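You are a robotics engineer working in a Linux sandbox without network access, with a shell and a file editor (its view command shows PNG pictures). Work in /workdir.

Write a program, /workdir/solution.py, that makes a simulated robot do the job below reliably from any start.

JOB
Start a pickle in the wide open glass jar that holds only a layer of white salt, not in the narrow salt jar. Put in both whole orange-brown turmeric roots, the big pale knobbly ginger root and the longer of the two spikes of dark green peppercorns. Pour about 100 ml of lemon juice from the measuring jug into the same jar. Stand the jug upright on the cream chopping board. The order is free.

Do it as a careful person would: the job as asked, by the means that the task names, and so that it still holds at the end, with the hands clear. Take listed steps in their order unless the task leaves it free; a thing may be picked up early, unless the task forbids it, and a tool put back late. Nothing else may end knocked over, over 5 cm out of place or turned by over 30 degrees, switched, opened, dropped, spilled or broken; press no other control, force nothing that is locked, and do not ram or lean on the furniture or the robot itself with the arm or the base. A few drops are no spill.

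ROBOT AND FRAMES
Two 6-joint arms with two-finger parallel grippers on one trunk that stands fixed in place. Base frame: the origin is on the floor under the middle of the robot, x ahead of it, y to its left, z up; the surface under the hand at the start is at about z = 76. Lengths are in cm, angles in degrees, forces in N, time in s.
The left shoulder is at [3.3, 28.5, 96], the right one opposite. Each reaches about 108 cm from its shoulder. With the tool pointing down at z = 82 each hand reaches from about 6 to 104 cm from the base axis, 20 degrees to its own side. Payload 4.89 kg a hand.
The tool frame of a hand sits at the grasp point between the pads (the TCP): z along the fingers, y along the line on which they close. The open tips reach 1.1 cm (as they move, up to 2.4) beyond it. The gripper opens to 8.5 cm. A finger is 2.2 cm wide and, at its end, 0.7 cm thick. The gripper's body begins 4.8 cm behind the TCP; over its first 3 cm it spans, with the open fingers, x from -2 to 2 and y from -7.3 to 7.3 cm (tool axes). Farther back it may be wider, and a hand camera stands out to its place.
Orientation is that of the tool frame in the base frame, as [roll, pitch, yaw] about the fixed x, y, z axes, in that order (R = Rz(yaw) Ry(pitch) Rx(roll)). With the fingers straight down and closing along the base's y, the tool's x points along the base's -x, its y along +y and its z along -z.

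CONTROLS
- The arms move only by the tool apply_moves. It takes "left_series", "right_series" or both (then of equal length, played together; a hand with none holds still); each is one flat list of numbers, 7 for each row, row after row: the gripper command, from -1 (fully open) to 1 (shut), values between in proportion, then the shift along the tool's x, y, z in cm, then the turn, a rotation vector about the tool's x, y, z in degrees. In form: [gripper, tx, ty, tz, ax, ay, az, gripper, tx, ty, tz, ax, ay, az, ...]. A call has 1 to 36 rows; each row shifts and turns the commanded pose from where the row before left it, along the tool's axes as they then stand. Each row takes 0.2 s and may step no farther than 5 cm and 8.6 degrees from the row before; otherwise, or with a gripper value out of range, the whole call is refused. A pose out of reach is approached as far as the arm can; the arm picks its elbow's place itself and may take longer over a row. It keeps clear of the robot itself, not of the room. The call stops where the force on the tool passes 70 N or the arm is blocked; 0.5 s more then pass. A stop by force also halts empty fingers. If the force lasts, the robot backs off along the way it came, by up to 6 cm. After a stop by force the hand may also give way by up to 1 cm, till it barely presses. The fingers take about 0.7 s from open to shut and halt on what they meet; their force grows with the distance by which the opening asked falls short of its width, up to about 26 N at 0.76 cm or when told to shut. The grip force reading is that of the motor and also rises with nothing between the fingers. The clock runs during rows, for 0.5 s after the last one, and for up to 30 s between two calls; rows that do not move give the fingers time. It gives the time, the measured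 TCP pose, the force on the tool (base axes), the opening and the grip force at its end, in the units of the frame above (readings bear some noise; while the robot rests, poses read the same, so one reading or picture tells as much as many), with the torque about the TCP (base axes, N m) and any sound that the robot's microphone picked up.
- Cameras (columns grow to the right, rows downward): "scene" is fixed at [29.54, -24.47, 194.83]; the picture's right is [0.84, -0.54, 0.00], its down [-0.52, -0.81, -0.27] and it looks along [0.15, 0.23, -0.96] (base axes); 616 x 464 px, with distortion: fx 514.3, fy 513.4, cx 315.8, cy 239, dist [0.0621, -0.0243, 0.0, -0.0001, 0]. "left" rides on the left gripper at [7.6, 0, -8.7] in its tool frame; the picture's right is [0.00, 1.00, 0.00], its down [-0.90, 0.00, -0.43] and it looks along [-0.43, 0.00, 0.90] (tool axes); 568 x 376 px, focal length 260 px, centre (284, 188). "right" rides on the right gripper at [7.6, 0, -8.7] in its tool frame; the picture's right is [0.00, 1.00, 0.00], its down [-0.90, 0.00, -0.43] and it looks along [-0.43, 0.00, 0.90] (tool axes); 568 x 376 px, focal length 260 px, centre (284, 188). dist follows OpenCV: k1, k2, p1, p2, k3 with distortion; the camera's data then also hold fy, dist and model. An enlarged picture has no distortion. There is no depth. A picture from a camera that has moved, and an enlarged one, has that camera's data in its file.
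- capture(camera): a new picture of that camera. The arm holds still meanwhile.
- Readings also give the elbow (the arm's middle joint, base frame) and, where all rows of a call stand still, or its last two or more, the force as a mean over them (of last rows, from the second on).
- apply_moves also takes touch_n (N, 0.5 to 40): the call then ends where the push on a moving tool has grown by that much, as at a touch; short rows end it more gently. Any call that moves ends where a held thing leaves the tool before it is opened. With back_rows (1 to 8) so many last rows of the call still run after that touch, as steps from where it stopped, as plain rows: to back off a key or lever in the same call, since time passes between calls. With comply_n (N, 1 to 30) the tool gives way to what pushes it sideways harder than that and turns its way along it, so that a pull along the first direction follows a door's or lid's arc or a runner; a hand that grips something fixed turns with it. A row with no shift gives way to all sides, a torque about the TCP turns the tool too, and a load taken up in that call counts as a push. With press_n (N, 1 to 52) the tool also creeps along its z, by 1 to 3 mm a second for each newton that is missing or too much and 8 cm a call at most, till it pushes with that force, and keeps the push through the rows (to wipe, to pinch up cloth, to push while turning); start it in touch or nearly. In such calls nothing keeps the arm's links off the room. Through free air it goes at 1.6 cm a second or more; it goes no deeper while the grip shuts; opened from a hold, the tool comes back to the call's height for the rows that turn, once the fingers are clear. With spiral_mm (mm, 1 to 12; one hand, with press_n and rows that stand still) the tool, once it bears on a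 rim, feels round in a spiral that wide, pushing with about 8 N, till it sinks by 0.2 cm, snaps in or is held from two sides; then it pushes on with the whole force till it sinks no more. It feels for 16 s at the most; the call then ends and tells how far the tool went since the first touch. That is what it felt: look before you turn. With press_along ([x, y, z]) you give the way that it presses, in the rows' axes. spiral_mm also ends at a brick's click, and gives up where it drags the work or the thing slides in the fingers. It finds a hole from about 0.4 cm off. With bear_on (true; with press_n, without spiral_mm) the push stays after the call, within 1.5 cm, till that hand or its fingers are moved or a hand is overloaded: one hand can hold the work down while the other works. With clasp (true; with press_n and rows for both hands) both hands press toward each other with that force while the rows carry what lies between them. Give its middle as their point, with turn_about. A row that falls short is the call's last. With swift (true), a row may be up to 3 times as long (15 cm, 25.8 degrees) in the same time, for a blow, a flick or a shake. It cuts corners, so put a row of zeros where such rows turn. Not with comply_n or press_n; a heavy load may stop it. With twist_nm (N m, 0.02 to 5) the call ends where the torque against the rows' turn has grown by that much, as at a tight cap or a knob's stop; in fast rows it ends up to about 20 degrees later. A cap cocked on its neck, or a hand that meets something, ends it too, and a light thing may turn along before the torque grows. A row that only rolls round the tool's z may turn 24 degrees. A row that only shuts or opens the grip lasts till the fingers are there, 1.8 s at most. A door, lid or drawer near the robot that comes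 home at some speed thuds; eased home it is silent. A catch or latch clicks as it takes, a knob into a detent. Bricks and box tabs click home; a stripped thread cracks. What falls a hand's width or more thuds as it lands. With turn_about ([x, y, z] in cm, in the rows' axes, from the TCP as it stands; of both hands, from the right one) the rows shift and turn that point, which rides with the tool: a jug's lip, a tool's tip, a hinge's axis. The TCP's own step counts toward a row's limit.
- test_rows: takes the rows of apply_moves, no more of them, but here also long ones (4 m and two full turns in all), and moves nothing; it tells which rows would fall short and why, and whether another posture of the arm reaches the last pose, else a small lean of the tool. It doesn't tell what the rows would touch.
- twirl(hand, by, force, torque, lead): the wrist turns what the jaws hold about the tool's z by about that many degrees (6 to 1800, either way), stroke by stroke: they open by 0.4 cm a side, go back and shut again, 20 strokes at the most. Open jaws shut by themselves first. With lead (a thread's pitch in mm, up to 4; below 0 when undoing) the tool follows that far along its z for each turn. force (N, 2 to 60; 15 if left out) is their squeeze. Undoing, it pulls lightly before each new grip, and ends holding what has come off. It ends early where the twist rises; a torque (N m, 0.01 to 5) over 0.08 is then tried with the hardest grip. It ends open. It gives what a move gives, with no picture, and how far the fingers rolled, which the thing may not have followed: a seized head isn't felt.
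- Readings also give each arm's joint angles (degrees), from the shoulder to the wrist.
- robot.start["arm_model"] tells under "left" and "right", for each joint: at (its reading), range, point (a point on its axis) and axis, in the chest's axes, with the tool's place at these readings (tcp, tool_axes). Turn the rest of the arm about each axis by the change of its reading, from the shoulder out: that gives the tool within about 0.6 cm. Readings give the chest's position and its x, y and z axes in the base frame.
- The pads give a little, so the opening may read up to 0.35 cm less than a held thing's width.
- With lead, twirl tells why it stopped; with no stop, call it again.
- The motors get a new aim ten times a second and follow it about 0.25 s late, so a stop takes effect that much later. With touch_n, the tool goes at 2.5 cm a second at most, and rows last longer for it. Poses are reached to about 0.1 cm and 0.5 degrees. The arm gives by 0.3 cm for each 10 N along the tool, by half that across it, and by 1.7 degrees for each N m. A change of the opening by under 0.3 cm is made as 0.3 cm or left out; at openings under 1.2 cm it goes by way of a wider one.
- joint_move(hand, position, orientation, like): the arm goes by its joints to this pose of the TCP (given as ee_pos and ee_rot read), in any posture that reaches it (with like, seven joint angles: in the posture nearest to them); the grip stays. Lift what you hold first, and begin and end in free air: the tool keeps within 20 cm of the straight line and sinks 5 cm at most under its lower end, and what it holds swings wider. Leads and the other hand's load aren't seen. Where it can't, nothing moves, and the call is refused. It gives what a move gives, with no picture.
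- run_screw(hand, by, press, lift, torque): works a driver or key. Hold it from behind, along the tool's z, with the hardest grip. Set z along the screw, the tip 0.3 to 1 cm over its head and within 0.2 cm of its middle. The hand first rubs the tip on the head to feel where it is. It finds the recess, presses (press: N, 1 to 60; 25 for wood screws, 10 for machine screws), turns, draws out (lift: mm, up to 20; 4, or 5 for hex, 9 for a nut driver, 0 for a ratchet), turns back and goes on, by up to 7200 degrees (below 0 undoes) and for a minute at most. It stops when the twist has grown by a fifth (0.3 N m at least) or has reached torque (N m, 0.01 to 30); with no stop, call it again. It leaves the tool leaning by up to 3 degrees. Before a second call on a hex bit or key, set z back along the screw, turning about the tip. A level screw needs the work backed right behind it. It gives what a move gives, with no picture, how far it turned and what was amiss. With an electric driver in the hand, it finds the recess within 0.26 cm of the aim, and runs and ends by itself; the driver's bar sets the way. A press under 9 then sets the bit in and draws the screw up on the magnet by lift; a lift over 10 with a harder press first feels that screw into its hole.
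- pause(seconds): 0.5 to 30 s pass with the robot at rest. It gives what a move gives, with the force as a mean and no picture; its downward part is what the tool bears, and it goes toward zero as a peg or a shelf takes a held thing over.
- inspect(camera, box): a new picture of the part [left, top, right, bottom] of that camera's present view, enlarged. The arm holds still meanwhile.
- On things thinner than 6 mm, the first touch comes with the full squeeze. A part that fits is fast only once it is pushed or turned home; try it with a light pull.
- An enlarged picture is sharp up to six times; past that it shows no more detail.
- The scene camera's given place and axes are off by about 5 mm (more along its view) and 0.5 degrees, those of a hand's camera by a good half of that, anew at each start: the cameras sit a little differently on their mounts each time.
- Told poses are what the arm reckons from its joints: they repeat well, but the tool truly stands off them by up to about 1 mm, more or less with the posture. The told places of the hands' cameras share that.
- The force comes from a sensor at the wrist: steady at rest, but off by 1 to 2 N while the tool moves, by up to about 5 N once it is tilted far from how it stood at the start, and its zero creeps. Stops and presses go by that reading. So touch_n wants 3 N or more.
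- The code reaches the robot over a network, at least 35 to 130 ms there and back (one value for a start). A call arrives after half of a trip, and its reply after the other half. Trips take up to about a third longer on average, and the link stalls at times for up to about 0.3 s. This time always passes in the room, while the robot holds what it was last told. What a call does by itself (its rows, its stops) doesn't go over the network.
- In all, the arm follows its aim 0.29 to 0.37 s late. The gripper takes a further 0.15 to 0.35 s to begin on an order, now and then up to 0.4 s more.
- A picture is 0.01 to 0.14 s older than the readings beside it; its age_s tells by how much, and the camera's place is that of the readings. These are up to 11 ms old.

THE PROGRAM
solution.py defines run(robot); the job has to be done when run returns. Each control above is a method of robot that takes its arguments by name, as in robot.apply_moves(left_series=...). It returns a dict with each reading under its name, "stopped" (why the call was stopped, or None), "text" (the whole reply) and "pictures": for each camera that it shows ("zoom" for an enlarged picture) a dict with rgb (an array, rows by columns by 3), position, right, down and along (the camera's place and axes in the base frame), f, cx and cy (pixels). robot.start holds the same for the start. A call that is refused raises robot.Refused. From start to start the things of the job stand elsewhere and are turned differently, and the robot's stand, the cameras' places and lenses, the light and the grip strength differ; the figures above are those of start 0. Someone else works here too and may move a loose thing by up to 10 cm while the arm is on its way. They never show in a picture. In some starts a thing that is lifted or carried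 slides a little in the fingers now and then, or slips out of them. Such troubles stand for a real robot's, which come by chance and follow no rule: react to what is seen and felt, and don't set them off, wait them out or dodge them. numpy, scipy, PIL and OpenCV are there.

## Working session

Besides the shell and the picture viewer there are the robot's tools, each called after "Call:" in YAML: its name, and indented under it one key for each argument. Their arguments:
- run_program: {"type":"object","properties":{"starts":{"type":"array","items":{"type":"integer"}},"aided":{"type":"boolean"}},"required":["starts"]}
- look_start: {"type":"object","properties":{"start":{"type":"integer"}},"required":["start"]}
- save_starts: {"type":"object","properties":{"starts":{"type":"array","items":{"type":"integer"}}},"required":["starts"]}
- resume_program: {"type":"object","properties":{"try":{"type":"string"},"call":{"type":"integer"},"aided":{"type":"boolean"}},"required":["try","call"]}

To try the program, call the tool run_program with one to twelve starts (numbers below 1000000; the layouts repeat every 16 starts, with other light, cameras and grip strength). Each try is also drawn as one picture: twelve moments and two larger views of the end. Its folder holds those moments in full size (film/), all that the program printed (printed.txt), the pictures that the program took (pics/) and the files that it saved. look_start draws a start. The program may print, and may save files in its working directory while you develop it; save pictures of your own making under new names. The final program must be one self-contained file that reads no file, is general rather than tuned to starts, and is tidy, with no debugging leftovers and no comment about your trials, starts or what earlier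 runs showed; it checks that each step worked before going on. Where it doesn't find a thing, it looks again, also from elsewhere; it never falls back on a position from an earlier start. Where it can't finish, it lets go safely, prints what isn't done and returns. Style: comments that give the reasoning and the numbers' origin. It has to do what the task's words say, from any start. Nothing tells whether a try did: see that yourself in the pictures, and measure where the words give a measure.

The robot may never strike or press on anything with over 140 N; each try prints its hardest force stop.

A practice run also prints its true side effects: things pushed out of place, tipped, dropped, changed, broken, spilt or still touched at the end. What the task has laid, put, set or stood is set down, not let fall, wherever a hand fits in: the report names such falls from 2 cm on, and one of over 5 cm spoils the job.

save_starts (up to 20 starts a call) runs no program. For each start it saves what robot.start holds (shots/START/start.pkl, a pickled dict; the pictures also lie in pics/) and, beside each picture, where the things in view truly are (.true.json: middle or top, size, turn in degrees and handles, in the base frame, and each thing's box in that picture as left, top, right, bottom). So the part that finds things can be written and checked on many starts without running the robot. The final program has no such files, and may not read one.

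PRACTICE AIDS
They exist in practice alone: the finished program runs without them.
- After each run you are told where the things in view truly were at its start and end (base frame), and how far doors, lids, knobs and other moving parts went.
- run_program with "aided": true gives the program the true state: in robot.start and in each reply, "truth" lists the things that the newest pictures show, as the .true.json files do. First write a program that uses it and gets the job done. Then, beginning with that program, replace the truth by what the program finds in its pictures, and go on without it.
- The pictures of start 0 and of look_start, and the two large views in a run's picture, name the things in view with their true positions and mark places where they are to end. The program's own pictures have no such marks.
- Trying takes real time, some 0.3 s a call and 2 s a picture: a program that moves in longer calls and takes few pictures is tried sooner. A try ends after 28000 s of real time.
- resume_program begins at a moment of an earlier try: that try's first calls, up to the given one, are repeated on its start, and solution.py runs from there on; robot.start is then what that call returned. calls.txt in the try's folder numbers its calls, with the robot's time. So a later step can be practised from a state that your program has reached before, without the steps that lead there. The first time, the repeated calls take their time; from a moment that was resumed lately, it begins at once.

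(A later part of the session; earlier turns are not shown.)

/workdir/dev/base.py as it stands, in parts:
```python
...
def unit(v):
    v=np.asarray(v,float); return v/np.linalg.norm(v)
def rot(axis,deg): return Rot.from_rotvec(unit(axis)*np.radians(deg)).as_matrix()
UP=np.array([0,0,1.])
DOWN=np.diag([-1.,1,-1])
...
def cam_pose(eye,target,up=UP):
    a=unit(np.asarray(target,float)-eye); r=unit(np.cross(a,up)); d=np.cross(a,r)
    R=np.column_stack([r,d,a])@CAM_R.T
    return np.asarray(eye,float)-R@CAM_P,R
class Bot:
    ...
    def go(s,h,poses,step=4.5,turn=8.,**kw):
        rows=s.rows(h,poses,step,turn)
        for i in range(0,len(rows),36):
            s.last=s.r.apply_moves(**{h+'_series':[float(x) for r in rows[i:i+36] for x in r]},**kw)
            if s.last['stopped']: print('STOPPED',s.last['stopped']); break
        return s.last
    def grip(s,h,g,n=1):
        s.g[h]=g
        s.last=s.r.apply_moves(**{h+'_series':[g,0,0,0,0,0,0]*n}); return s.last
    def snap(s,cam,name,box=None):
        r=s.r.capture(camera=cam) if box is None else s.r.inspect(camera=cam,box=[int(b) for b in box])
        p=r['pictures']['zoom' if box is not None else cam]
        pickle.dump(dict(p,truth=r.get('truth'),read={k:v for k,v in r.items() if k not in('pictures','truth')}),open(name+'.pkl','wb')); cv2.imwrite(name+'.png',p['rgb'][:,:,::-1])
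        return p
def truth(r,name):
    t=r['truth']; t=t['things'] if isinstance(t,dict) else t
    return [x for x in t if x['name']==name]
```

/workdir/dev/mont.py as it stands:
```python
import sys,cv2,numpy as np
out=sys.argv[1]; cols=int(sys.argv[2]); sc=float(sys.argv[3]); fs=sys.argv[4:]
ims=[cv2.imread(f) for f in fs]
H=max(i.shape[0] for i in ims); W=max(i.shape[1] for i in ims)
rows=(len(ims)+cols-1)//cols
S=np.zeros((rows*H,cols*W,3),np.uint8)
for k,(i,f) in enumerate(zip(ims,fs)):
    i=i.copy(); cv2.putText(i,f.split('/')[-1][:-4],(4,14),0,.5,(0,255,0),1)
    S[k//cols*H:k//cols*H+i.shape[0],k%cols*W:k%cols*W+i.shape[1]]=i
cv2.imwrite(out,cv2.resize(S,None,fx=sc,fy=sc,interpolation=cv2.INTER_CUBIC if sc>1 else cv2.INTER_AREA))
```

```bash
cd /workdir; cat >> dev/base.py <<'E'
MIR=np.diag([1.,-1,1])
def ik(h,p,R,flip=1):
    p=np.asarray(p,float)
    if h=='left': p,R=MIR@p,MIR@R@MIR
    z=R[:,2]; v=p-24.2*z-[6,-42,96]; r=np.hypot(v[0],v[1])
    if r<15: return None
    q1=np.arctan2(v[1],v[0])-np.arcsin(13.4/r)
    u=np.array([np.cos(q1),np.sin(q1),0]); l=np.array([-u[1],u[0],0])
    q5=flip*np.arccos(np.clip(z@l,-1,1))
    phi=np.arctan2(-flip*z@u,-flip*z[2]); d=u*np.cos(phi)-UP*np.sin(phi)
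    a,b=v@u-10*d@u,v[2]-10*d[2]
    c=(a*a+b*b-42.5**2-39.2**2)/(2*42.5*39.2)
    if abs(c)>1: return None
    q3=np.arccos(c); q2=np.arctan2(a,b)-np.arctan2(39.2*np.sin(q3),42.5+39.2*c)
    q6=np.arctan2(np.cross(-d,R[:,0])@z,-d@R[:,0])
    q=np.degrees([q1,q2,q3,q2+q3-phi,q5,q6]); q[3]=(q[3]+76)%360-76
    return q
def q7(q): return [float(x) for x in (q[0],q[1],0,*q[2:])]
def eul(R): return [float(x) for x in Rot.from_matrix(R).as_euler('xyz',degrees=True)]
def az(d,el=0): return np.array([np.cos(np.radians(d))*np.cos(np.radians(el)),np.sin(np.radians(d))*np.cos(np.radians(el)),np.sin(np.radians(el))])
def frame(z,x):
    z=unit(z); y=unit(np.cross(z,x)); return np.column_stack([np.cross(y,z),y,z])
E
cat > dev/t.py <<'E'
exec(open('dev/base.py').read())
np.set_printoptions(precision=1,suppress=True)
print(ik('right',[61.31,-7.02,96.34],Rot.from_euler('xyz',[-180.0, -77.1, 89.8],degrees=True).as_matrix()))
print(ik('left',[45,45,120],DOWN))
jug=np.array([43.7,4.2,82]);
for up in (1,-1):
  for d in (-70,):
    p,R=cam_pose(jug+24*az(d)+[0,0,1],jug+[0,0,1],UP*up); print(p,R[:,2],ik('right',p,R))
jug=np.array([32.8,0.2,82]);
for up in (1,-1):
  for d,h in ((-90,'right'),(90,'left')):
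    p,R=cam_pose(jug+24*az(d)+[0,0,1],jug+[0,0,1],UP*up); print(p,R[:,2],ik(h,p,R))
jug=np.array([39.8,-5.8,82]);
for up in (1,-1):
  for d,h in ((-11,'right'),(169,'left'),(169,'right'),(-101,'right'),(79,'left')):
    p,R=cam_pose(jug+24*az(d)+[0,0,1],jug+[0,0,1],UP*up); print(p,R[:,2],ik(h,p,R))
E
python3 dev/t.py
```

```text
[ -2.1  28.1 112.5 132.5  13.   81.6]
[-24.4 -16.1  95.2  79.2  90.  -24.4]
[48.1 -7.9 79.9] [-0.3  0.8  0.4] [  0.2  70.5  82.7   8.5  31.9 -50.1]
[48.1 -7.9 86.1] [-0.3  0.8 -0.4] [   0.2   26.   118.4  109.    31.9 -129.9]
[ 32.8 -12.7  79.9] [0.  0.9 0.4] [-13.2  67.1 121.3  34.   28.5 -61.4]
[32.8 13.1 79.9] [ 0.  -0.9  0.4] [-14.1  66.8 121.9  35.7  28.9 -59.7]
[ 32.8 -12.7  86.1] [ 0.   0.9 -0.4] [ -13.2    5.2  157.7  137.4   28.5 -118.6]
[32.8 13.1 86.1] [ 0.  -0.9 -0.4] [ -14.1    4.4  157.6  135.    28.9 -120.3]
[52.4 -8.3 79.9] [-0.9  0.2  0.4] [ 13.1  89.9  27.   -0.7  68.4 -10.9]
[27.2 -3.3 79.9] [ 0.9 -0.2  0.4] [ 71.4  82.8  91.7 -51.4 141.7 142.8]
[27.2 -3.3 79.9] [ 0.9 -0.2  0.4] [ 72.1  77.5  89.4 -27.2 153.7 105.6]
[ 37.3 -18.4  79.9] [0.2 0.9 0.4] [-25.   66.9 122.5  36.3  28.9 -59.9]
[42.3  6.8 79.9] [-0.2 -0.9  0.4] [  0.5  69.4  95.7   6.1  27.5 -66.6]
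[52.4 -8.3 86.1] [-0.9  0.2 -0.4] [  13.1   51.    65.2   53.8   68.4 -169.1]
[27.2 -3.3 86.1] [ 0.9 -0.2 -0.4] [ 71.4  40.5 133.1 219.6 141.7  37.2]
[27.2 -3.3 86.1] [ 0.9 -0.2 -0.4] [ 72.1  31.4 135.6 181.  153.7  74.4]
[ 37.3 -18.4  86.1] [ 0.2  0.9 -0.4] [ -25.     3.9  158.4  135.4   28.9 -120.1]
[42.3  6.8 86.1] [-0.2 -0.9 -0.4] [   0.5   20.6  134.9  134.5   27.5 -113.4]
```

```bash
cd /workdir; cat > dev/e2.py <<'E'
def run(robot):
    b=Bot(robot)
    jug=np.array(truth(robot.start,'measuring jug')[0]['centre']); jar=np.array(truth(robot.start,'wide jar')[0]['centre'])
    h='right'
    # gripper portrait
    L=np.array([45,15,112.]); b.go('left',[(L,rot(UP,90)@DOWN)])
    p,R=cam_pose(L+[0,-40,6],L+[0,0,6],-UP); print(ik(h,p,R))
    b.last=robot.joint_move(hand=h,position=list(p),orientation=eul(R),like=q7(ik(h,p,R))); print(b.last['text'])
    for g in (-1,-.3,.2,.5,1):
        b.grip('left',g,2); print(g,b.last['left_finger_gap'],b.last['left_grip_force'],b.last['time_s']); b.snap(h,f'grip{g}',[184,108,384,268])
    b.go('left',[(L,DOWN)]); b.snap(h,'gripside',[184,108,384,268]);b.snap(h,'gripside_w')
    b.go('left',[([45,45,120],DOWN)])
    t=jug+[0,0,.5]
    p,R=cam_pose(t+26*az(-70),t,-UP); b.go(h,[(p+[0,0,15],R),(p,R)]); b.snap(h,'jugside'); b.snap(h,'jugsidez',[179,118,389,258])
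    p,R=cam_pose(t+26*az(-70,25),t,-UP); b.go(h,[(p,R)]); b.snap(h,'jugside2z',[179,118,389,258])
    p,R=cam_pose(t+26*az(-30,25),t,-UP); print(ik(h,p,R)); b.go(h,[(p,R)]); b.snap(h,'jugside3z',[179,118,389,258])
    t=jar+[0,0,2]
    p,R=cam_pose(t+28*az(-95,3),t,-UP); print(ik(h,p,R)); b.go(h,[(p+[0,0,12],R),(p,R)]); b.snap(h,'jarsidez',[164,108,404,288])
E
cat dev/base.py dev/e2.py > solution.py
```

```text
(no output)
```

Call:
run_program:
  starts: [15]
  aided: true

```text
start 15: the program ran to its end; ended at 29 s after 25 calls; force stops 0; side effects: none; picture: runs/003_start15/film.png
truly, at the start (base frame, cm): turmeric root middle [31.6, -10.9, 76.8], turned 129.0 degrees; wide jar middle [67.8, 13.1, 83.6], turned -15.0 degrees; turmeric root middle [44.2, -23.8, 76.8], turned -101.0 degrees; ginger root middle [76.8, -36.6, 77.4], turned -4.0 degrees; green pepper spike middle [80.3, -15.4, 77.4], turned 84.0 degrees; measuring jug middle [43.7, 4.2, 81.8], turned 20.0 degrees; chopping board top [84.8, -17.8, 76.8], turned 88.0 degrees
truly, at the end (base frame, cm): turmeric root middle [31.6, -10.9, 76.8], turned 129.0 degrees; wide jar middle [67.8, 13.1, 83.6], turned -15.0 degrees; turmeric root middle [44.2, -23.8, 76.8], turned -101.0 degrees; ginger root middle [76.8, -36.6, 77.4], turned -4.0 degrees; green pepper spike middle [80.3, -15.4, 77.4], turned 84.0 degrees; measuring jug middle [43.7, 4.2, 81.8], turned 20.0 degrees; chopping board top [84.8, -17.8, 76.8], turned 88.0 degrees; peppercorn middle [71.2, 0.9, 76.3], turned 90.0 degrees; green pepper spike middle [69.5, -12.2, 76.5], turned 90.0 degrees; peppercorn middle [78.5, -0.6, 76.3], turned 90.0 degrees; peppercorn middle [79.4, -0.2, 76.3], turned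 90.0 degrees; peppercorn middle [77.1, 6.3, 76.3], turned 90.0 degrees; gold lid middle [87.9, -0.2, 76.5], turned 110.0 degrees; lighter middle [85.6, 10.1, 76.6], turned 68.0 degrees; chopping board middle [86.3, -17.8, 76.4], turned 88.0 degrees; lighter button middle [86.2, 13.1, 76.6], slid to -0.0 (shut 0.0, open 0.4)
truly, parts that move: lighter button slides from 0 (shut) to 4 (open) mm: -0 at the start, -0 to -0 on the way, -0 at the end
[ -10.67952249  -15.44578585  108.09357343   71.41473747   27.50554427
 -113.65596769]
time_s: 6.1
left_ee_pos: [45.02, 14.99, 111.99]
left_ee_rot: [-179.9, -0.3, -90.1]
left_force: [-0.2, -0.9, 0.7]
left_wrist_torque: [0.13, -0.02, 0.01]
left_finger_gap: 8.51
left_grip_force: 0.1
left_joint angles: [18.1, -5.0, 0.0, 98.2, 93.4, 89.7, 108.1]
left_elbow: [2.19, 42.5, 138.3]
right_ee_pos: [45.01, -13.86, 121.07]
right_ee_rot: [-179.6, 64.4, -89.6]
right_force: [-1.0, 1.5, -0.5]
right_wrist_torque: [0.0, -0.03, -0.27]
right_finger_gap: 8.51
right_grip_force: 0.1
right_joint angles: [-10.6, -15.4, 0.0, 108.1, 71.6, 27.6, -113.7]
right_elbow: [-4.99, -39.18, 136.99]
chest position: [-0.01, -0.01, 95.99]
chest axes: [[1.0, 0.0, 0.0], [0.0, 1.0, 0.0], [0.0, 0.0, 1.0]]
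-1 8.51 0.1 7.2
-0.3 5.52 0.2 8.9
0.2 3.44 0.1 10.5
0.5 2.11 0.0 12.1
1 0.0 30.6 13.7
[  16.66735051   34.15705162   80.19289379   84.85285945   62.43950765
 -140.72061805]
[  3.7737628   37.82052858 104.76882784 158.28165634  29.70958862
 -72.07558535]
```

```bash
cd /workdir/runs/003_start15; python3 ../../dev/mont.py ../../v/a.png 3 1 grip-1.png grip-0.3.png grip0.2.png grip0.5.png grip1.png gripside.png; python3 ../../dev/mont.py ../../v/b.png 2 1.5 jugsidez.png jugside2z.png jugside3z.png jarsidez.png
```

```text
(no output)
```

View /workdir/v/a.png

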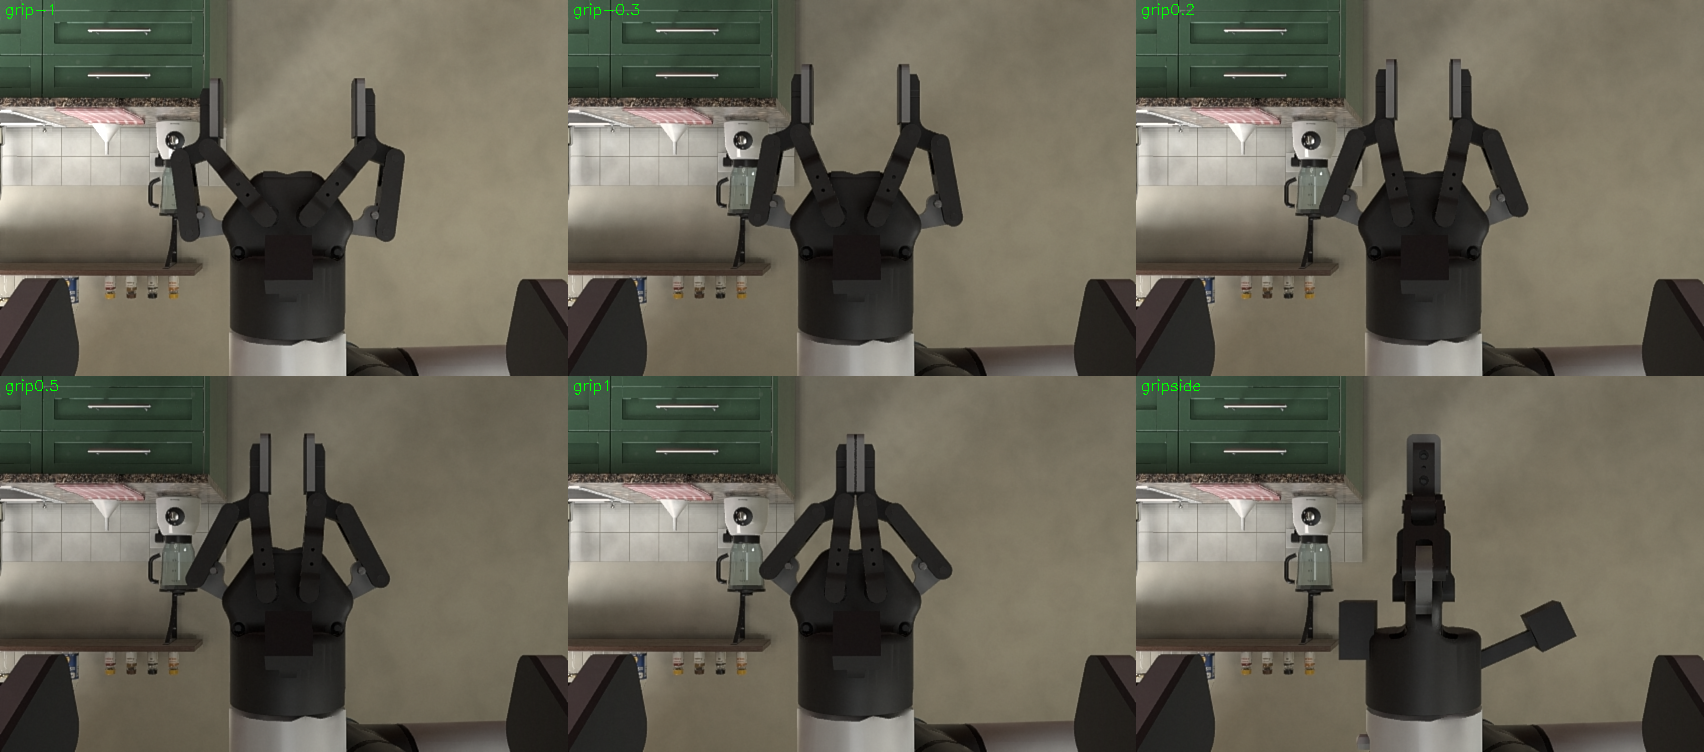

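View /workdir/v/b.png

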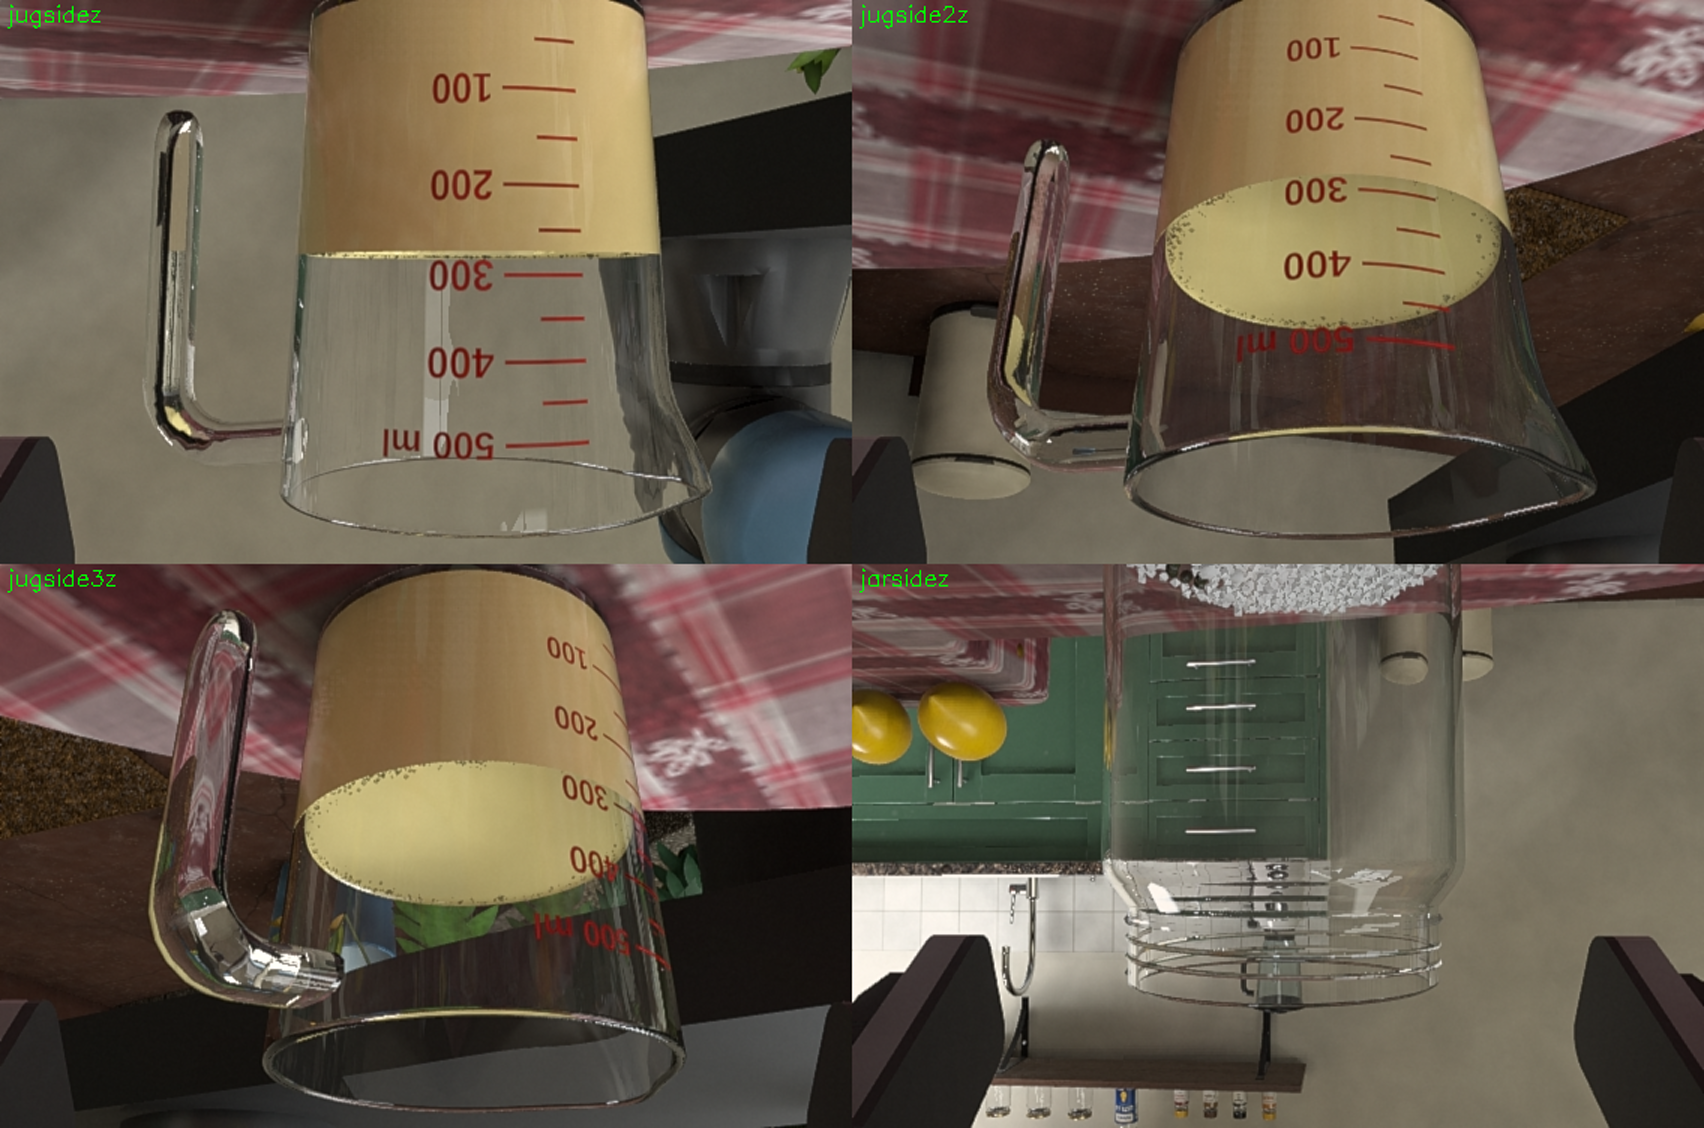

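```bash
cd /workdir; cat > dev/e3.py <<'E'
def G(w): return 1-2*w/8.5
def show(b,h,tag,name=None):
    r=b.last; print(tag,r['time_s'],r[h+'_ee_pos'],r[h+'_ee_rot'],'F',r[h+'_force'],'T',r[h+'_wrist_torque'],'gap',r[h+'_finger_gap'],r[h+'_grip_force'],r['stopped'])
    if name:
        r=b.r.capture(camera='scene'); print('    ',truth(r,name))
def run(robot):
    b=Bot(robot)
    J=truth(robot.start,'measuring jug')[0]
    jug=np.array(J['centre']); jar=np.array(truth(robot.start,'wide jar')[0]['centre'])
    t=np.array(truth(robot.start,'turmeric root')[1]['centre'])
    h='right'; b.go('left',[([35,50,120],DOWN)])
    b.g[h]=G(5)
    b.go(h,[([t[0],t[1],90],DOWN),([t[0],t[1],78.7],DOWN)]); show(b,h,'down')
    b.grip(h,1); show(b,h,'shut'); b.snap(h,'t_held')
    R=rot([0,1,0],0)@DOWN
    b.go(h,[([t[0],t[1],98],DOWN),([jar[0],jar[1],98],R)]); show(b,h,'over'); b.snap(h,'t_over')
    b.go(h,[([jar[0],jar[1],89.5],R)],touch_n=4); show(b,h,'in','turmeric root')
    b.grip(h,G(b.last[h+'_finger_gap']+1.2),3); show(b,h,'let','turmeric root'); print(b.last['text'])
    b.go(h,[([jar[0],jar[1],100],R)]); b.snap(h,'t_after')
    e=az(J['yaw']); H=jug+e*6.1
    R=frame(-UP,-e); b.g[h]=G(5)
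    b.go(h,[([H[0],H[1],100],R)]); b.snap(h,'j_over'); b.go(h,[([H[0],H[1],84.9],R)]); b.snap(h,'j_at')
    b.last=robot.pause(seconds=2); show(b,h,'at')
    b.grip(h,1); show(b,h,'shut','measuring jug'); b.snap(h,'j_shut')
    b.go(h,[([H[0],H[1],88],R)],step=1); show(b,h,'lift','measuring jug'); b.snap(h,'j_lift')
    for i in range(4):
        b.last=robot.pause(seconds=2); show(b,h,'wait','measuring jug')
    print(b.last['text'])
    b.snap(h,'j_wait')
    b.go(h,[([H[0],H[1],84.7],R)],step=1,touch_n=4); show(b,h,'down','measuring jug')
    b.grip(h,G(5)); b.go(h,[([H[0],H[1],100],R)]); show(b,h,'end','measuring jug')
E
cat dev/base.py dev/e3.py > solution.py
```

```text
(no output)
```

Call:
run_program:
  starts: [0]
  aided: true

```text
start 0: the program ran to its end; ended at 45 s after 37 calls; force stops 0; side effects: none; picture: runs/004_start0/film.png
truly, at the start (base frame, cm): turmeric root middle [25.2, -8.9, 76.8], turned 32.0 degrees; wide jar middle [61.4, 14.3, 83.6], turned 82.0 degrees; turmeric root middle [59.3, -24.4, 76.8], turned -99.0 degrees; ginger root middle [50.5, -33.6, 77.4], turned 96.0 degrees; green pepper spike middle [76.7, -8.7, 77.4], turned -60.0 degrees; measuring jug middle [39.8, -5.8, 81.8], turned -101.0 degrees; chopping board top [79.8, -12.8, 76.8], turned 88.0 degrees; orange lid middle [68.0, -44.0, 88.9], turned 90.0 degrees; small pickle jar middle [68.0, -44.0, 82.9], turned 90.0 degrees; big pickle jar middle [75.0, -58.0, 86.2], turned 90.0 degrees
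truly, at the end (base frame, cm): turmeric root middle [25.2, -8.9, 76.8], turned 32.0 degrees; wide jar middle [61.4, 14.3, 83.6], turned 83.0 degrees; turmeric root middle [62.8, 11.9, 78.0], turned -153.0 degrees; ginger root middle [50.5, -33.6, 77.4], turned 96.0 degrees; green pepper spike middle [76.7, -8.7, 77.4], turned -60.0 degrees; measuring jug middle [40.0, -7.9, 81.8], turned -93.0 degrees; chopping board top [79.8, -12.8, 76.8], turned 88.0 degrees; green pepper spike middle [64.5, -7.2, 76.5], turned 90.0 degrees; orange lid middle [68.0, -44.0, 88.9], turned 90.0 degrees
truly, parts that move: lighter button slides from 0 (shut) to 4 (open) mm: -0 at the start, -0 to -0 on the way, -0 at the end
.9, 0.2, 78.9] F [0.0, 0.2, -2.7] T [-0.07, 0.01, 0.01] gap 2.21 26.2 None
     [{'name': 'measuring jug', 'centre': [39.8, -6.4, 83.0], 'size': [13.8, 9.6, 11.6], 'yaw': -102.0, 'tilt': 17, 'foot_top_z': [75.4, 90.6], 'handles': [[38.6, -12.1, 85.4]]}]
wait 38.5 [38.62, -11.78, 87.98] [-179.9, 0.2, 78.9] F [0.2, 0.3, -2.4] T [-0.08, 0.04, 0.0] gap 2.21 26.1 None
     [{'name': 'measuring jug', 'centre': [39.8, -6.4, 83.0], 'size': [13.8, 9.6, 11.6], 'yaw': -102.0, 'tilt': 17, 'foot_top_z': [75.4, 90.6], 'handles': [[38.6, -12.1, 85.4]]}]
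wait 41.2 [38.62, -11.78, 87.98] [-179.9, 0.2, 78.9] F [0.0, 0.2, -2.7] T [-0.04, 0.02, 0.02] gap 2.21 25.7 None
     [{'name': 'measuring jug', 'centre': [39.8, -6.4, 83.0], 'size': [13.8, 9.6, 11.6], 'yaw': -102.0, 'tilt': 17, 'foot_top_z': [75.4, 90.6], 'handles': [[38.6, -12.1, 85.4]]}]
time_s: 41.2
left_ee_pos: [34.98, 49.98, 120.01]
left_ee_rot: [180.0, 0.0, 180.0]
left_force: [0.6, -1.6, -0.1]
left_mean force: [0.49, -1.51, -0.15]
left_wrist_torque: [0.24, 0.07, -0.01]
left_finger_gap: 8.53
left_grip_force: 0.0
left_joint angles: [-41.9, -29.1, 0.0, 102.7, 73.6, 90.0, -41.9]
left_elbow: [-8.89, 27.67, 133.1]
right_ee_pos: [38.62, -11.78, 87.98]
right_ee_rot: [-179.9, 0.2, 78.9]
right_force: [0.0, 0.2, -2.7]
right_mean force: [0.03, 0.26, -2.63]
right_wrist_torque: [-0.04, 0.02, 0.02]
right_finger_gap: 2.21
right_grip_force: 25.7
right_joint angles: [25.3, 4.4, 0.0, 127.4, 131.7, 90.1, 126.4]
right_elbow: [8.69, -40.0, 138.41]
chest position: [-0.0, 0.02, 96.0]
chest axes: [[1.0, 0.0, 0.0], [0.0, 1.0, 0.0], [0.0, 0.0, 1.0]]
STOPPED stopped in row 1 (right hand): the force on the tool changed by as much as was asked; the commanded pose now lies on the row's line, as far along as the tool got
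down 42.4 [38.62, -11.81, 87.99] [-179.9, 0.2, 78.9] F [0.2, -0.2, -2.2] T [-0.04, 0.06, 0.01] gap 2.21 25.3 stopped in row 1 (right hand): the force on the tool changed by as much as was asked; the commanded pose now lies on the row's line, as far along as the tool got
     [{'name': 'measuring jug', 'centre': [39.7, -6.5, 83.0], 'size': [13.8, 9.6, 11.6], 'yaw': -102.0, 'tilt': 17, 'foot_top_z': [75.4, 90.6], 'handles': [[38.6, -12.2, 85.4]]}]
end 45.2 [38.63, -11.8, 99.93] [180.0, -0.2, 78.9] F [-0.5, 0.1, -0.2] T [-0.02, -0.06, 0.02] gap 5.08 0.1 None
     [{'name': 'measuring jug', 'centre': [40.0, -7.9, 81.8], 'size': [13.8, 9.6, 11.6], 'yaw': -93.0, 'tilt': 0, 'foot_top_z': [76.0, 87.6], 'handles': [[39.7, -14.2, 82.4]]}]
```

```bash
cd /workdir/runs/004_start0; grep -v -E "^(left|right|chest|time)" printed.txt | cut -c1-330 | head -20; python3 ../../dev/mont.py ../../v/a.png 3 1 t_held.png t_over.png t_after.png j_over.png j_at.png j_lift.png
```

```text
down 5.1 [59.25, -24.39, 78.67] [-180.0, -0.1, 180.0] F [-0.4, -0.7, 0.5] T [0.1, -0.04, 0.01] gap 5.0 0.0 None
shut 7.1 [59.25, -24.4, 78.66] [-180.0, 0.0, 180.0] F [-0.1, -0.6, 0.4] T [0.08, 0.0, 0.01] gap 2.6 25.7 None
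over 11.5 [61.43, 14.15, 98.02] [-180.0, 0.0, 180.0] F [0.0, -0.2, -1.0] T [0.03, 0.0, 0.0] gap 2.6 25.6 None
in 16.5 [61.39, 14.37, 89.57] [-180.0, 0.0, 180.0] F [0.1, -0.2, -0.1] T [0.02, 0.01, 0.02] gap 2.56 25.9 None
     [{'name': 'turmeric root', 'centre': [61.7, 14.5, 87.7], 'size': [3.4, 4.6, 1.6], 'yaw': -92.0, 'tilt': 4, 'foot_top_z': [86.8, 88.7]}]
let 18.3 [61.29, 14.43, 89.47] [-180.0, 0.0, 180.0] F [0.4, -0.2, 0.0] T [0.04, 0.05, 0.02] gap 3.76 0.1 None
     [{'name': 'turmeric root', 'centre': [62.8, 11.9, 78.0], 'size': [3.4, 4.6, 1.6], 'yaw': -152.0, 'tilt': 6, 'foot_top_z': [76.9, 79.1]}]
heard: thud
at 27.3 [38.57, -11.76, 84.95] [180.0, -0.1, 79.4] F [-0.5, 0.0, 0.1] T [0.0, -0.06, 0.01] gap 5.04 0.0 None
shut 28.7 [38.57, -11.76, 84.95] [180.0, -0.1, 79.4] F [-0.4, 0.0, 0.0] T [-0.03, -0.03, 0.02] gap 2.21 25.8 None
     [{'name': 'measuring jug', 'centre': [39.8, -5.8, 81.8], 'size': [13.8, 9.6, 11.6], 'yaw': -101.0, 'tilt': 0, 'foot_top_z': [76.0, 87.6], 'handles': [[38.5, -12.0, 82.4]]}]
lift 30.4 [38.62, -11.78, 87.97] [-179.9, 0.3, 78.9] F [0.2, 0.7, -3.4] T [-0.11, 0.01, 0.0] gap 2.21 25.7 None
     [{'name': 'measuring jug', 'centre': [39.7, -6.4, 83.0], 'size': [13.8, 9.6, 11.6], 'yaw': -102.0, 'tilt': 17, 'foot_top_z': [75.4, 90.6], 'handles': [[38.6, -12.1, 85.4]]}]
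wait 33.1 [38.62, -11.78, 87.98] [-179.9, 0.2, 78.9] F [0.3, 0.4, -2.7] T [-0.09, 0.06, 0.01] gap 2.21 25.6 None
     [{'name': 'measuring jug', 'centre': [39.8, -6.4, 83.0], 'size': [13.8, 9.6, 11.6], 'yaw': -102.0, 'tilt': 17, 'foot_top_z': [75.4, 90.6], 'handles': [[38.6, -12.1, 85.4]]}]
wait 35.8 [38.62, -11.78, 87.98] [-179.9, 0.2, 78.9] F [0.0, 0.2, -2.7] T [-0.07, 0.01, 0.01] gap 2.21 26.2 None
     [{'name': 'measuring jug', 'centre': [39.8, -6.4, 83.0], 'size': [13.8, 9.6, 11.6], 'yaw': -102.0, 'tilt': 17, 'foot_top_z': [75.4, 90.6], 'handles': [[38.6, -12.1, 85.4]]}]
wait 38.5 [38.62, -11.78, 87.98] [-179.9, 0.2, 78.9] F [0.2, 0.3, -2.4] T [-0.08, 0.04, 0.0] gap 2.21 26.1 None
     [{'name': 'measuring jug', 'centre': [39.8, -6.4, 83.0], 'size': [13.8, 9.6, 11.6], 'yaw': -102.0, 'tilt': 17, 'foot_top_z': [75.4, 90.6], 'handles': [[38.6, -12.1, 85.4]]}]
wait 41.2 [38.62, -11.78, 87.98] [-179.9, 0.2, 78.9] F [0.0, 0.2, -2.7] T [-0.04, 0.02, 0.02] gap 2.21 25.7 None
```

View /workdir/v/a.png

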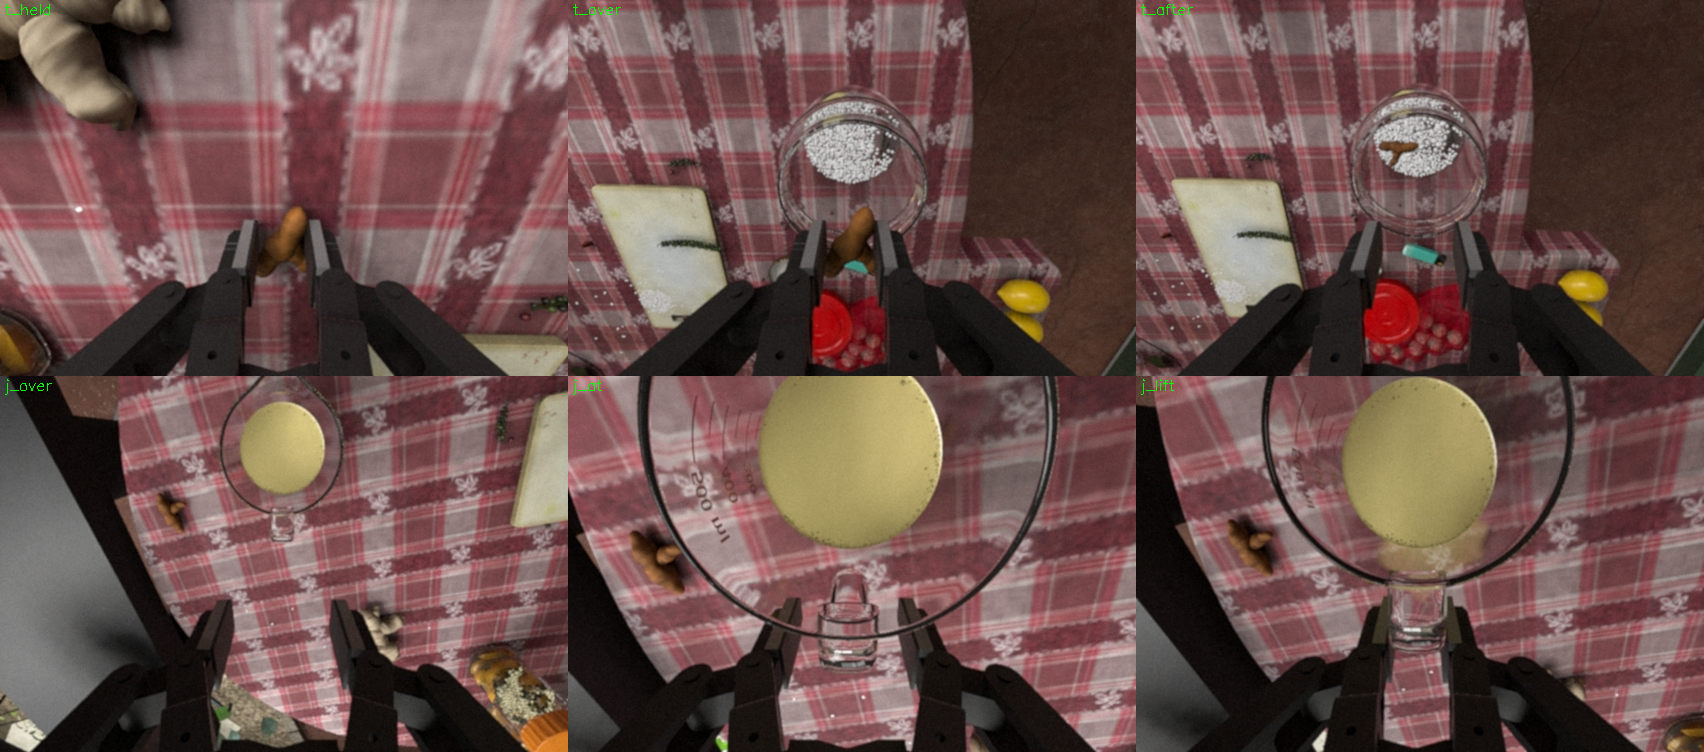

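```bash
cd /workdir; cat >> dev/base.py <<'E'
def G(w): return float(np.clip(1-2*w/8.5,-1,1))
def show(b,h,tag,name=None):
    r=b.last; print(tag,r['time_s'],r[h+'_ee_pos'],r[h+'_ee_rot'],'F',r.get(h+'_mean force',r[h+'_force']),'T',r[h+'_wrist_torque'],'gap',r[h+'_finger_gap'],r[h+'_grip_force'],(r['stopped'] or '')[:60])
    if name:
        r=b.r.capture(camera='scene'); T=truth(r,name); print('    ',[(t['centre'],t['yaw'],t['tilt'],t['foot_top_z']) for t in T]); return T
E
cat > dev/e4.py <<'E'
def run(robot):
    b=Bot(robot); N='measuring jug'
    J=truth(robot.start,N)[0]
    h='right'; b.go('left',[([35,50,120],DOWN)])
    for name in ('radial','deep','tilt45','tilt75'):
        e=az(J['yaw']); A=np.array(J['centre'])-1.36*e; A[2]=0; t=np.cross(UP,e)
        if name=='radial': P=A+6.3*e+86.5*UP; R=frame(-UP,-t); w=6
        if name=='deep': P=A+7.55*e+83.3*UP; R=frame(-UP,-e); w=5
        if name=='tilt45': z=unit(-UP-e); P=A+7.55*e+83*UP-.5*z; R=frame(z,UP); w=5
        if name=='tilt75': z=-az(J['yaw'],15); P=A+7.55*e+83*UP-0*z; R=frame(z,UP); w=5
        b.g[h]=G(w); pre=P-8*R[:,2]
        print('=====',name,ik(h,P,R))
        b.go(h,[([pre[0],pre[1],100],R),(pre,R),(P,R)],step=3); b.snap(h,name+'_at')
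        b.last=robot.pause(seconds=2); show(b,h,'at')
        b.grip(h,1); show(b,h,'shut',N)
        b.go(h,[(P+2*UP,R)],step=.5); show(b,h,'lift',N); b.snap(h,name+'_lift')
        for i in range(2):
            b.last=robot.pause(seconds=3); show(b,h,'wait',N)
        b.go(h,[(P,R)],step=.5); show(b,h,'down',N)
        b.grip(h,G(w)); b.go(h,[(pre,R),([pre[0],pre[1],100],R)]); J=show(b,h,'end',N)[0]
E
cat dev/base.py dev/e4.py > solution.py
```

```text
(no output)
```

Call:
run_program:
  starts: [0]
  aided: true

```text
start 0: the program ran to its end; ended at 91 s after 69 calls; force stops 0; side effects: none; picture: runs/005_start0/film.png
truly, at the start (base frame, cm): turmeric root middle [25.2, -8.9, 76.8], turned 32.0 degrees; wide jar middle [61.4, 14.3, 83.6], turned 82.0 degrees; turmeric root middle [59.3, -24.4, 76.8], turned -99.0 degrees; ginger root middle [50.5, -33.6, 77.4], turned 96.0 degrees; green pepper spike middle [76.7, -8.7, 77.4], turned -60.0 degrees; measuring jug middle [39.8, -5.8, 81.8], turned -101.0 degrees; chopping board top [79.8, -12.8, 76.8], turned 88.0 degrees; orange lid middle [68.0, -44.0, 88.9], turned 90.0 degrees; small pickle jar middle [68.0, -44.0, 82.9], turned 90.0 degrees; big pickle jar middle [75.0, -58.0, 86.2], turned 90.0 degrees
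truly, at the end (base frame, cm): turmeric root middle [25.2, -8.9, 76.8], turned 32.0 degrees; wide jar middle [61.4, 14.3, 83.6], turned 82.0 degrees; turmeric root middle [59.3, -24.4, 76.8], turned -99.0 degrees; ginger root middle [50.5, -33.6, 77.4], turned 96.0 degrees; green pepper spike middle [76.7, -8.7, 77.4], turned -60.0 degrees; measuring jug middle [40.1, -6.1, 81.8], turned -100.0 degrees; chopping board top [79.8, -12.8, 76.8], turned 88.0 degrees; green pepper spike middle [64.5, -7.2, 76.5], turned 90.0 degrees; orange lid middle [68.0, -44.0, 88.9], turned 90.0 degrees; small pickle jar middle [68.0, -44.0, 82.9], turned 90.0 degrees
-179.9, 0.1, 79.0] F [-0.4, 0.3, -0.5] T [-0.04, -0.05, 0.02] gap 5.04 0.1 
     [([40.0, -5.8, 81.8], -101.0, 0, [76.0, 87.6])]
===== tilt45 [ -0.82051437  15.13797637 152.56112172 177.72162182  45.89494295
 104.24821449]
at 53.1 [38.74, -12.13, 83.34] [-179.7, -45.0, 78.7] F [0.6, 0.71, 1.48] T [-0.18, 0.09, 0.05] gap 5.04 0.1 
shut 54.6 [38.75, -12.13, 83.33] [-179.7, -45.0, 78.7] F [0.71, 0.64, 1.47] T [-0.19, 0.1, 0.06] gap 2.16 25.7 
     [([40.0, -5.8, 81.8], -101.0, 0, [76.0, 87.6])]
lift 56.3 [38.74, -12.33, 85.36] [179.9, -44.9, 79.0] F [0.7, 0.8, -3.5] T [-0.4, 0.14, 0.05] gap 2.16 25.7 
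     [([40.0, -6.0, 83.2], -101.0, 5, [76.8, 89.6])]
wait 60.1 [38.73, -12.33, 85.36] [179.9, -44.9, 79.0] F [0.67, 0.54, -3.59] T [-0.37, 0.15, 0.06] gap 2.16 25.9 
     [([40.0, -6.0, 82.8], -101.0, 9, [76.0, 89.6])]
wait 63.8 [38.73, -12.33, 85.36] [179.9, -44.9, 79.0] F [0.69, 0.56, -3.58] T [-0.35, 0.14, 0.05] gap 2.16 25.8 
     [([40.0, -6.1, 82.6], -101.0, 11, [75.6, 89.6])]
down 65.5 [38.74, -12.3, 83.55] [179.9, -45.7, 79.0] F [0.8, -0.8, 2.0] T [-0.01, 0.09, 0.08] gap 2.16 25.4 
     [([40.1, -5.9, 81.9], -101.0, 1, [76.0, 87.8])]
end 68.9 [37.77, -17.56, 99.85] [-179.6, -44.3, 78.7] F [1.0, 1.6, 0.7] T [-0.22, 0.11, 0.06] gap 5.04 0.0 
     [([40.1, -6.0, 81.8], -101.0, 0, [76.0, 87.6])]
===== tilt75 [-13.43723213  40.45708424 156.44305964 187.88222304  15.19222666
  80.6611639 ]
at 74.8 [38.94, -12.01, 83.01] [179.9, -75.0, 79.3] F [1.18, 0.82, 2.17] T [-0.32, 0.12, 0.15] gap 5.04 0.1 
shut 76.2 [38.94, -12.02, 83.01] [-180.0, -75.0, 79.2] F [1.23, 0.73, 2.41] T [-0.36, 0.08, 0.09] gap 2.16 25.6 
     [([40.1, -6.0, 81.8], -101.0, 0, [76.0, 87.6])]
lift 77.8 [38.91, -12.09, 85.0] [-179.8, -75.2, 78.5] F [1.1, 1.0, -2.3] T [-0.52, 0.15, 0.11] gap 2.16 25.7 
     [([40.1, -6.1, 83.8], -101.0, 0, [78.0, 89.6])]
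wait 81.6 [38.93, -12.09, 85.0] [-179.8, -75.2, 78.5] F [1.48, 1.03, -2.11] T [-0.53, 0.17, 0.15] gap 2.16 25.4 
     [([40.1, -6.1, 83.8], -101.0, 0, [78.0, 89.6])]
wait 85.2 [38.93, -12.09, 85.0] [-179.8, -75.2, 78.5] F [1.53, 1.03, -2.14] T [-0.55, 0.16, 0.12] gap 2.16 26.4 
     [([40.1, -6.1, 83.8], -101.0, 0, [78.0, 89.6])]
down 87.0 [38.95, -12.09, 83.02] [179.5, -75.2, 79.6] F [1.7, 0.3, -0.1] T [-0.53, 0.21, 0.2] gap 2.16 25.7 
     [([40.1, -6.1, 81.8], -101.0, 0, [76.0, 87.6])]
end 90.5 [37.28, -19.71, 100.06] [179.9, -75.1, 78.9] F [1.1, 1.2, 1.8] T [-0.26, 0.09, 0.1] gap 5.0 0.1 
     [([40.1, -6.1, 81.8], -100.0, 0, [76.0, 87.6])]
```

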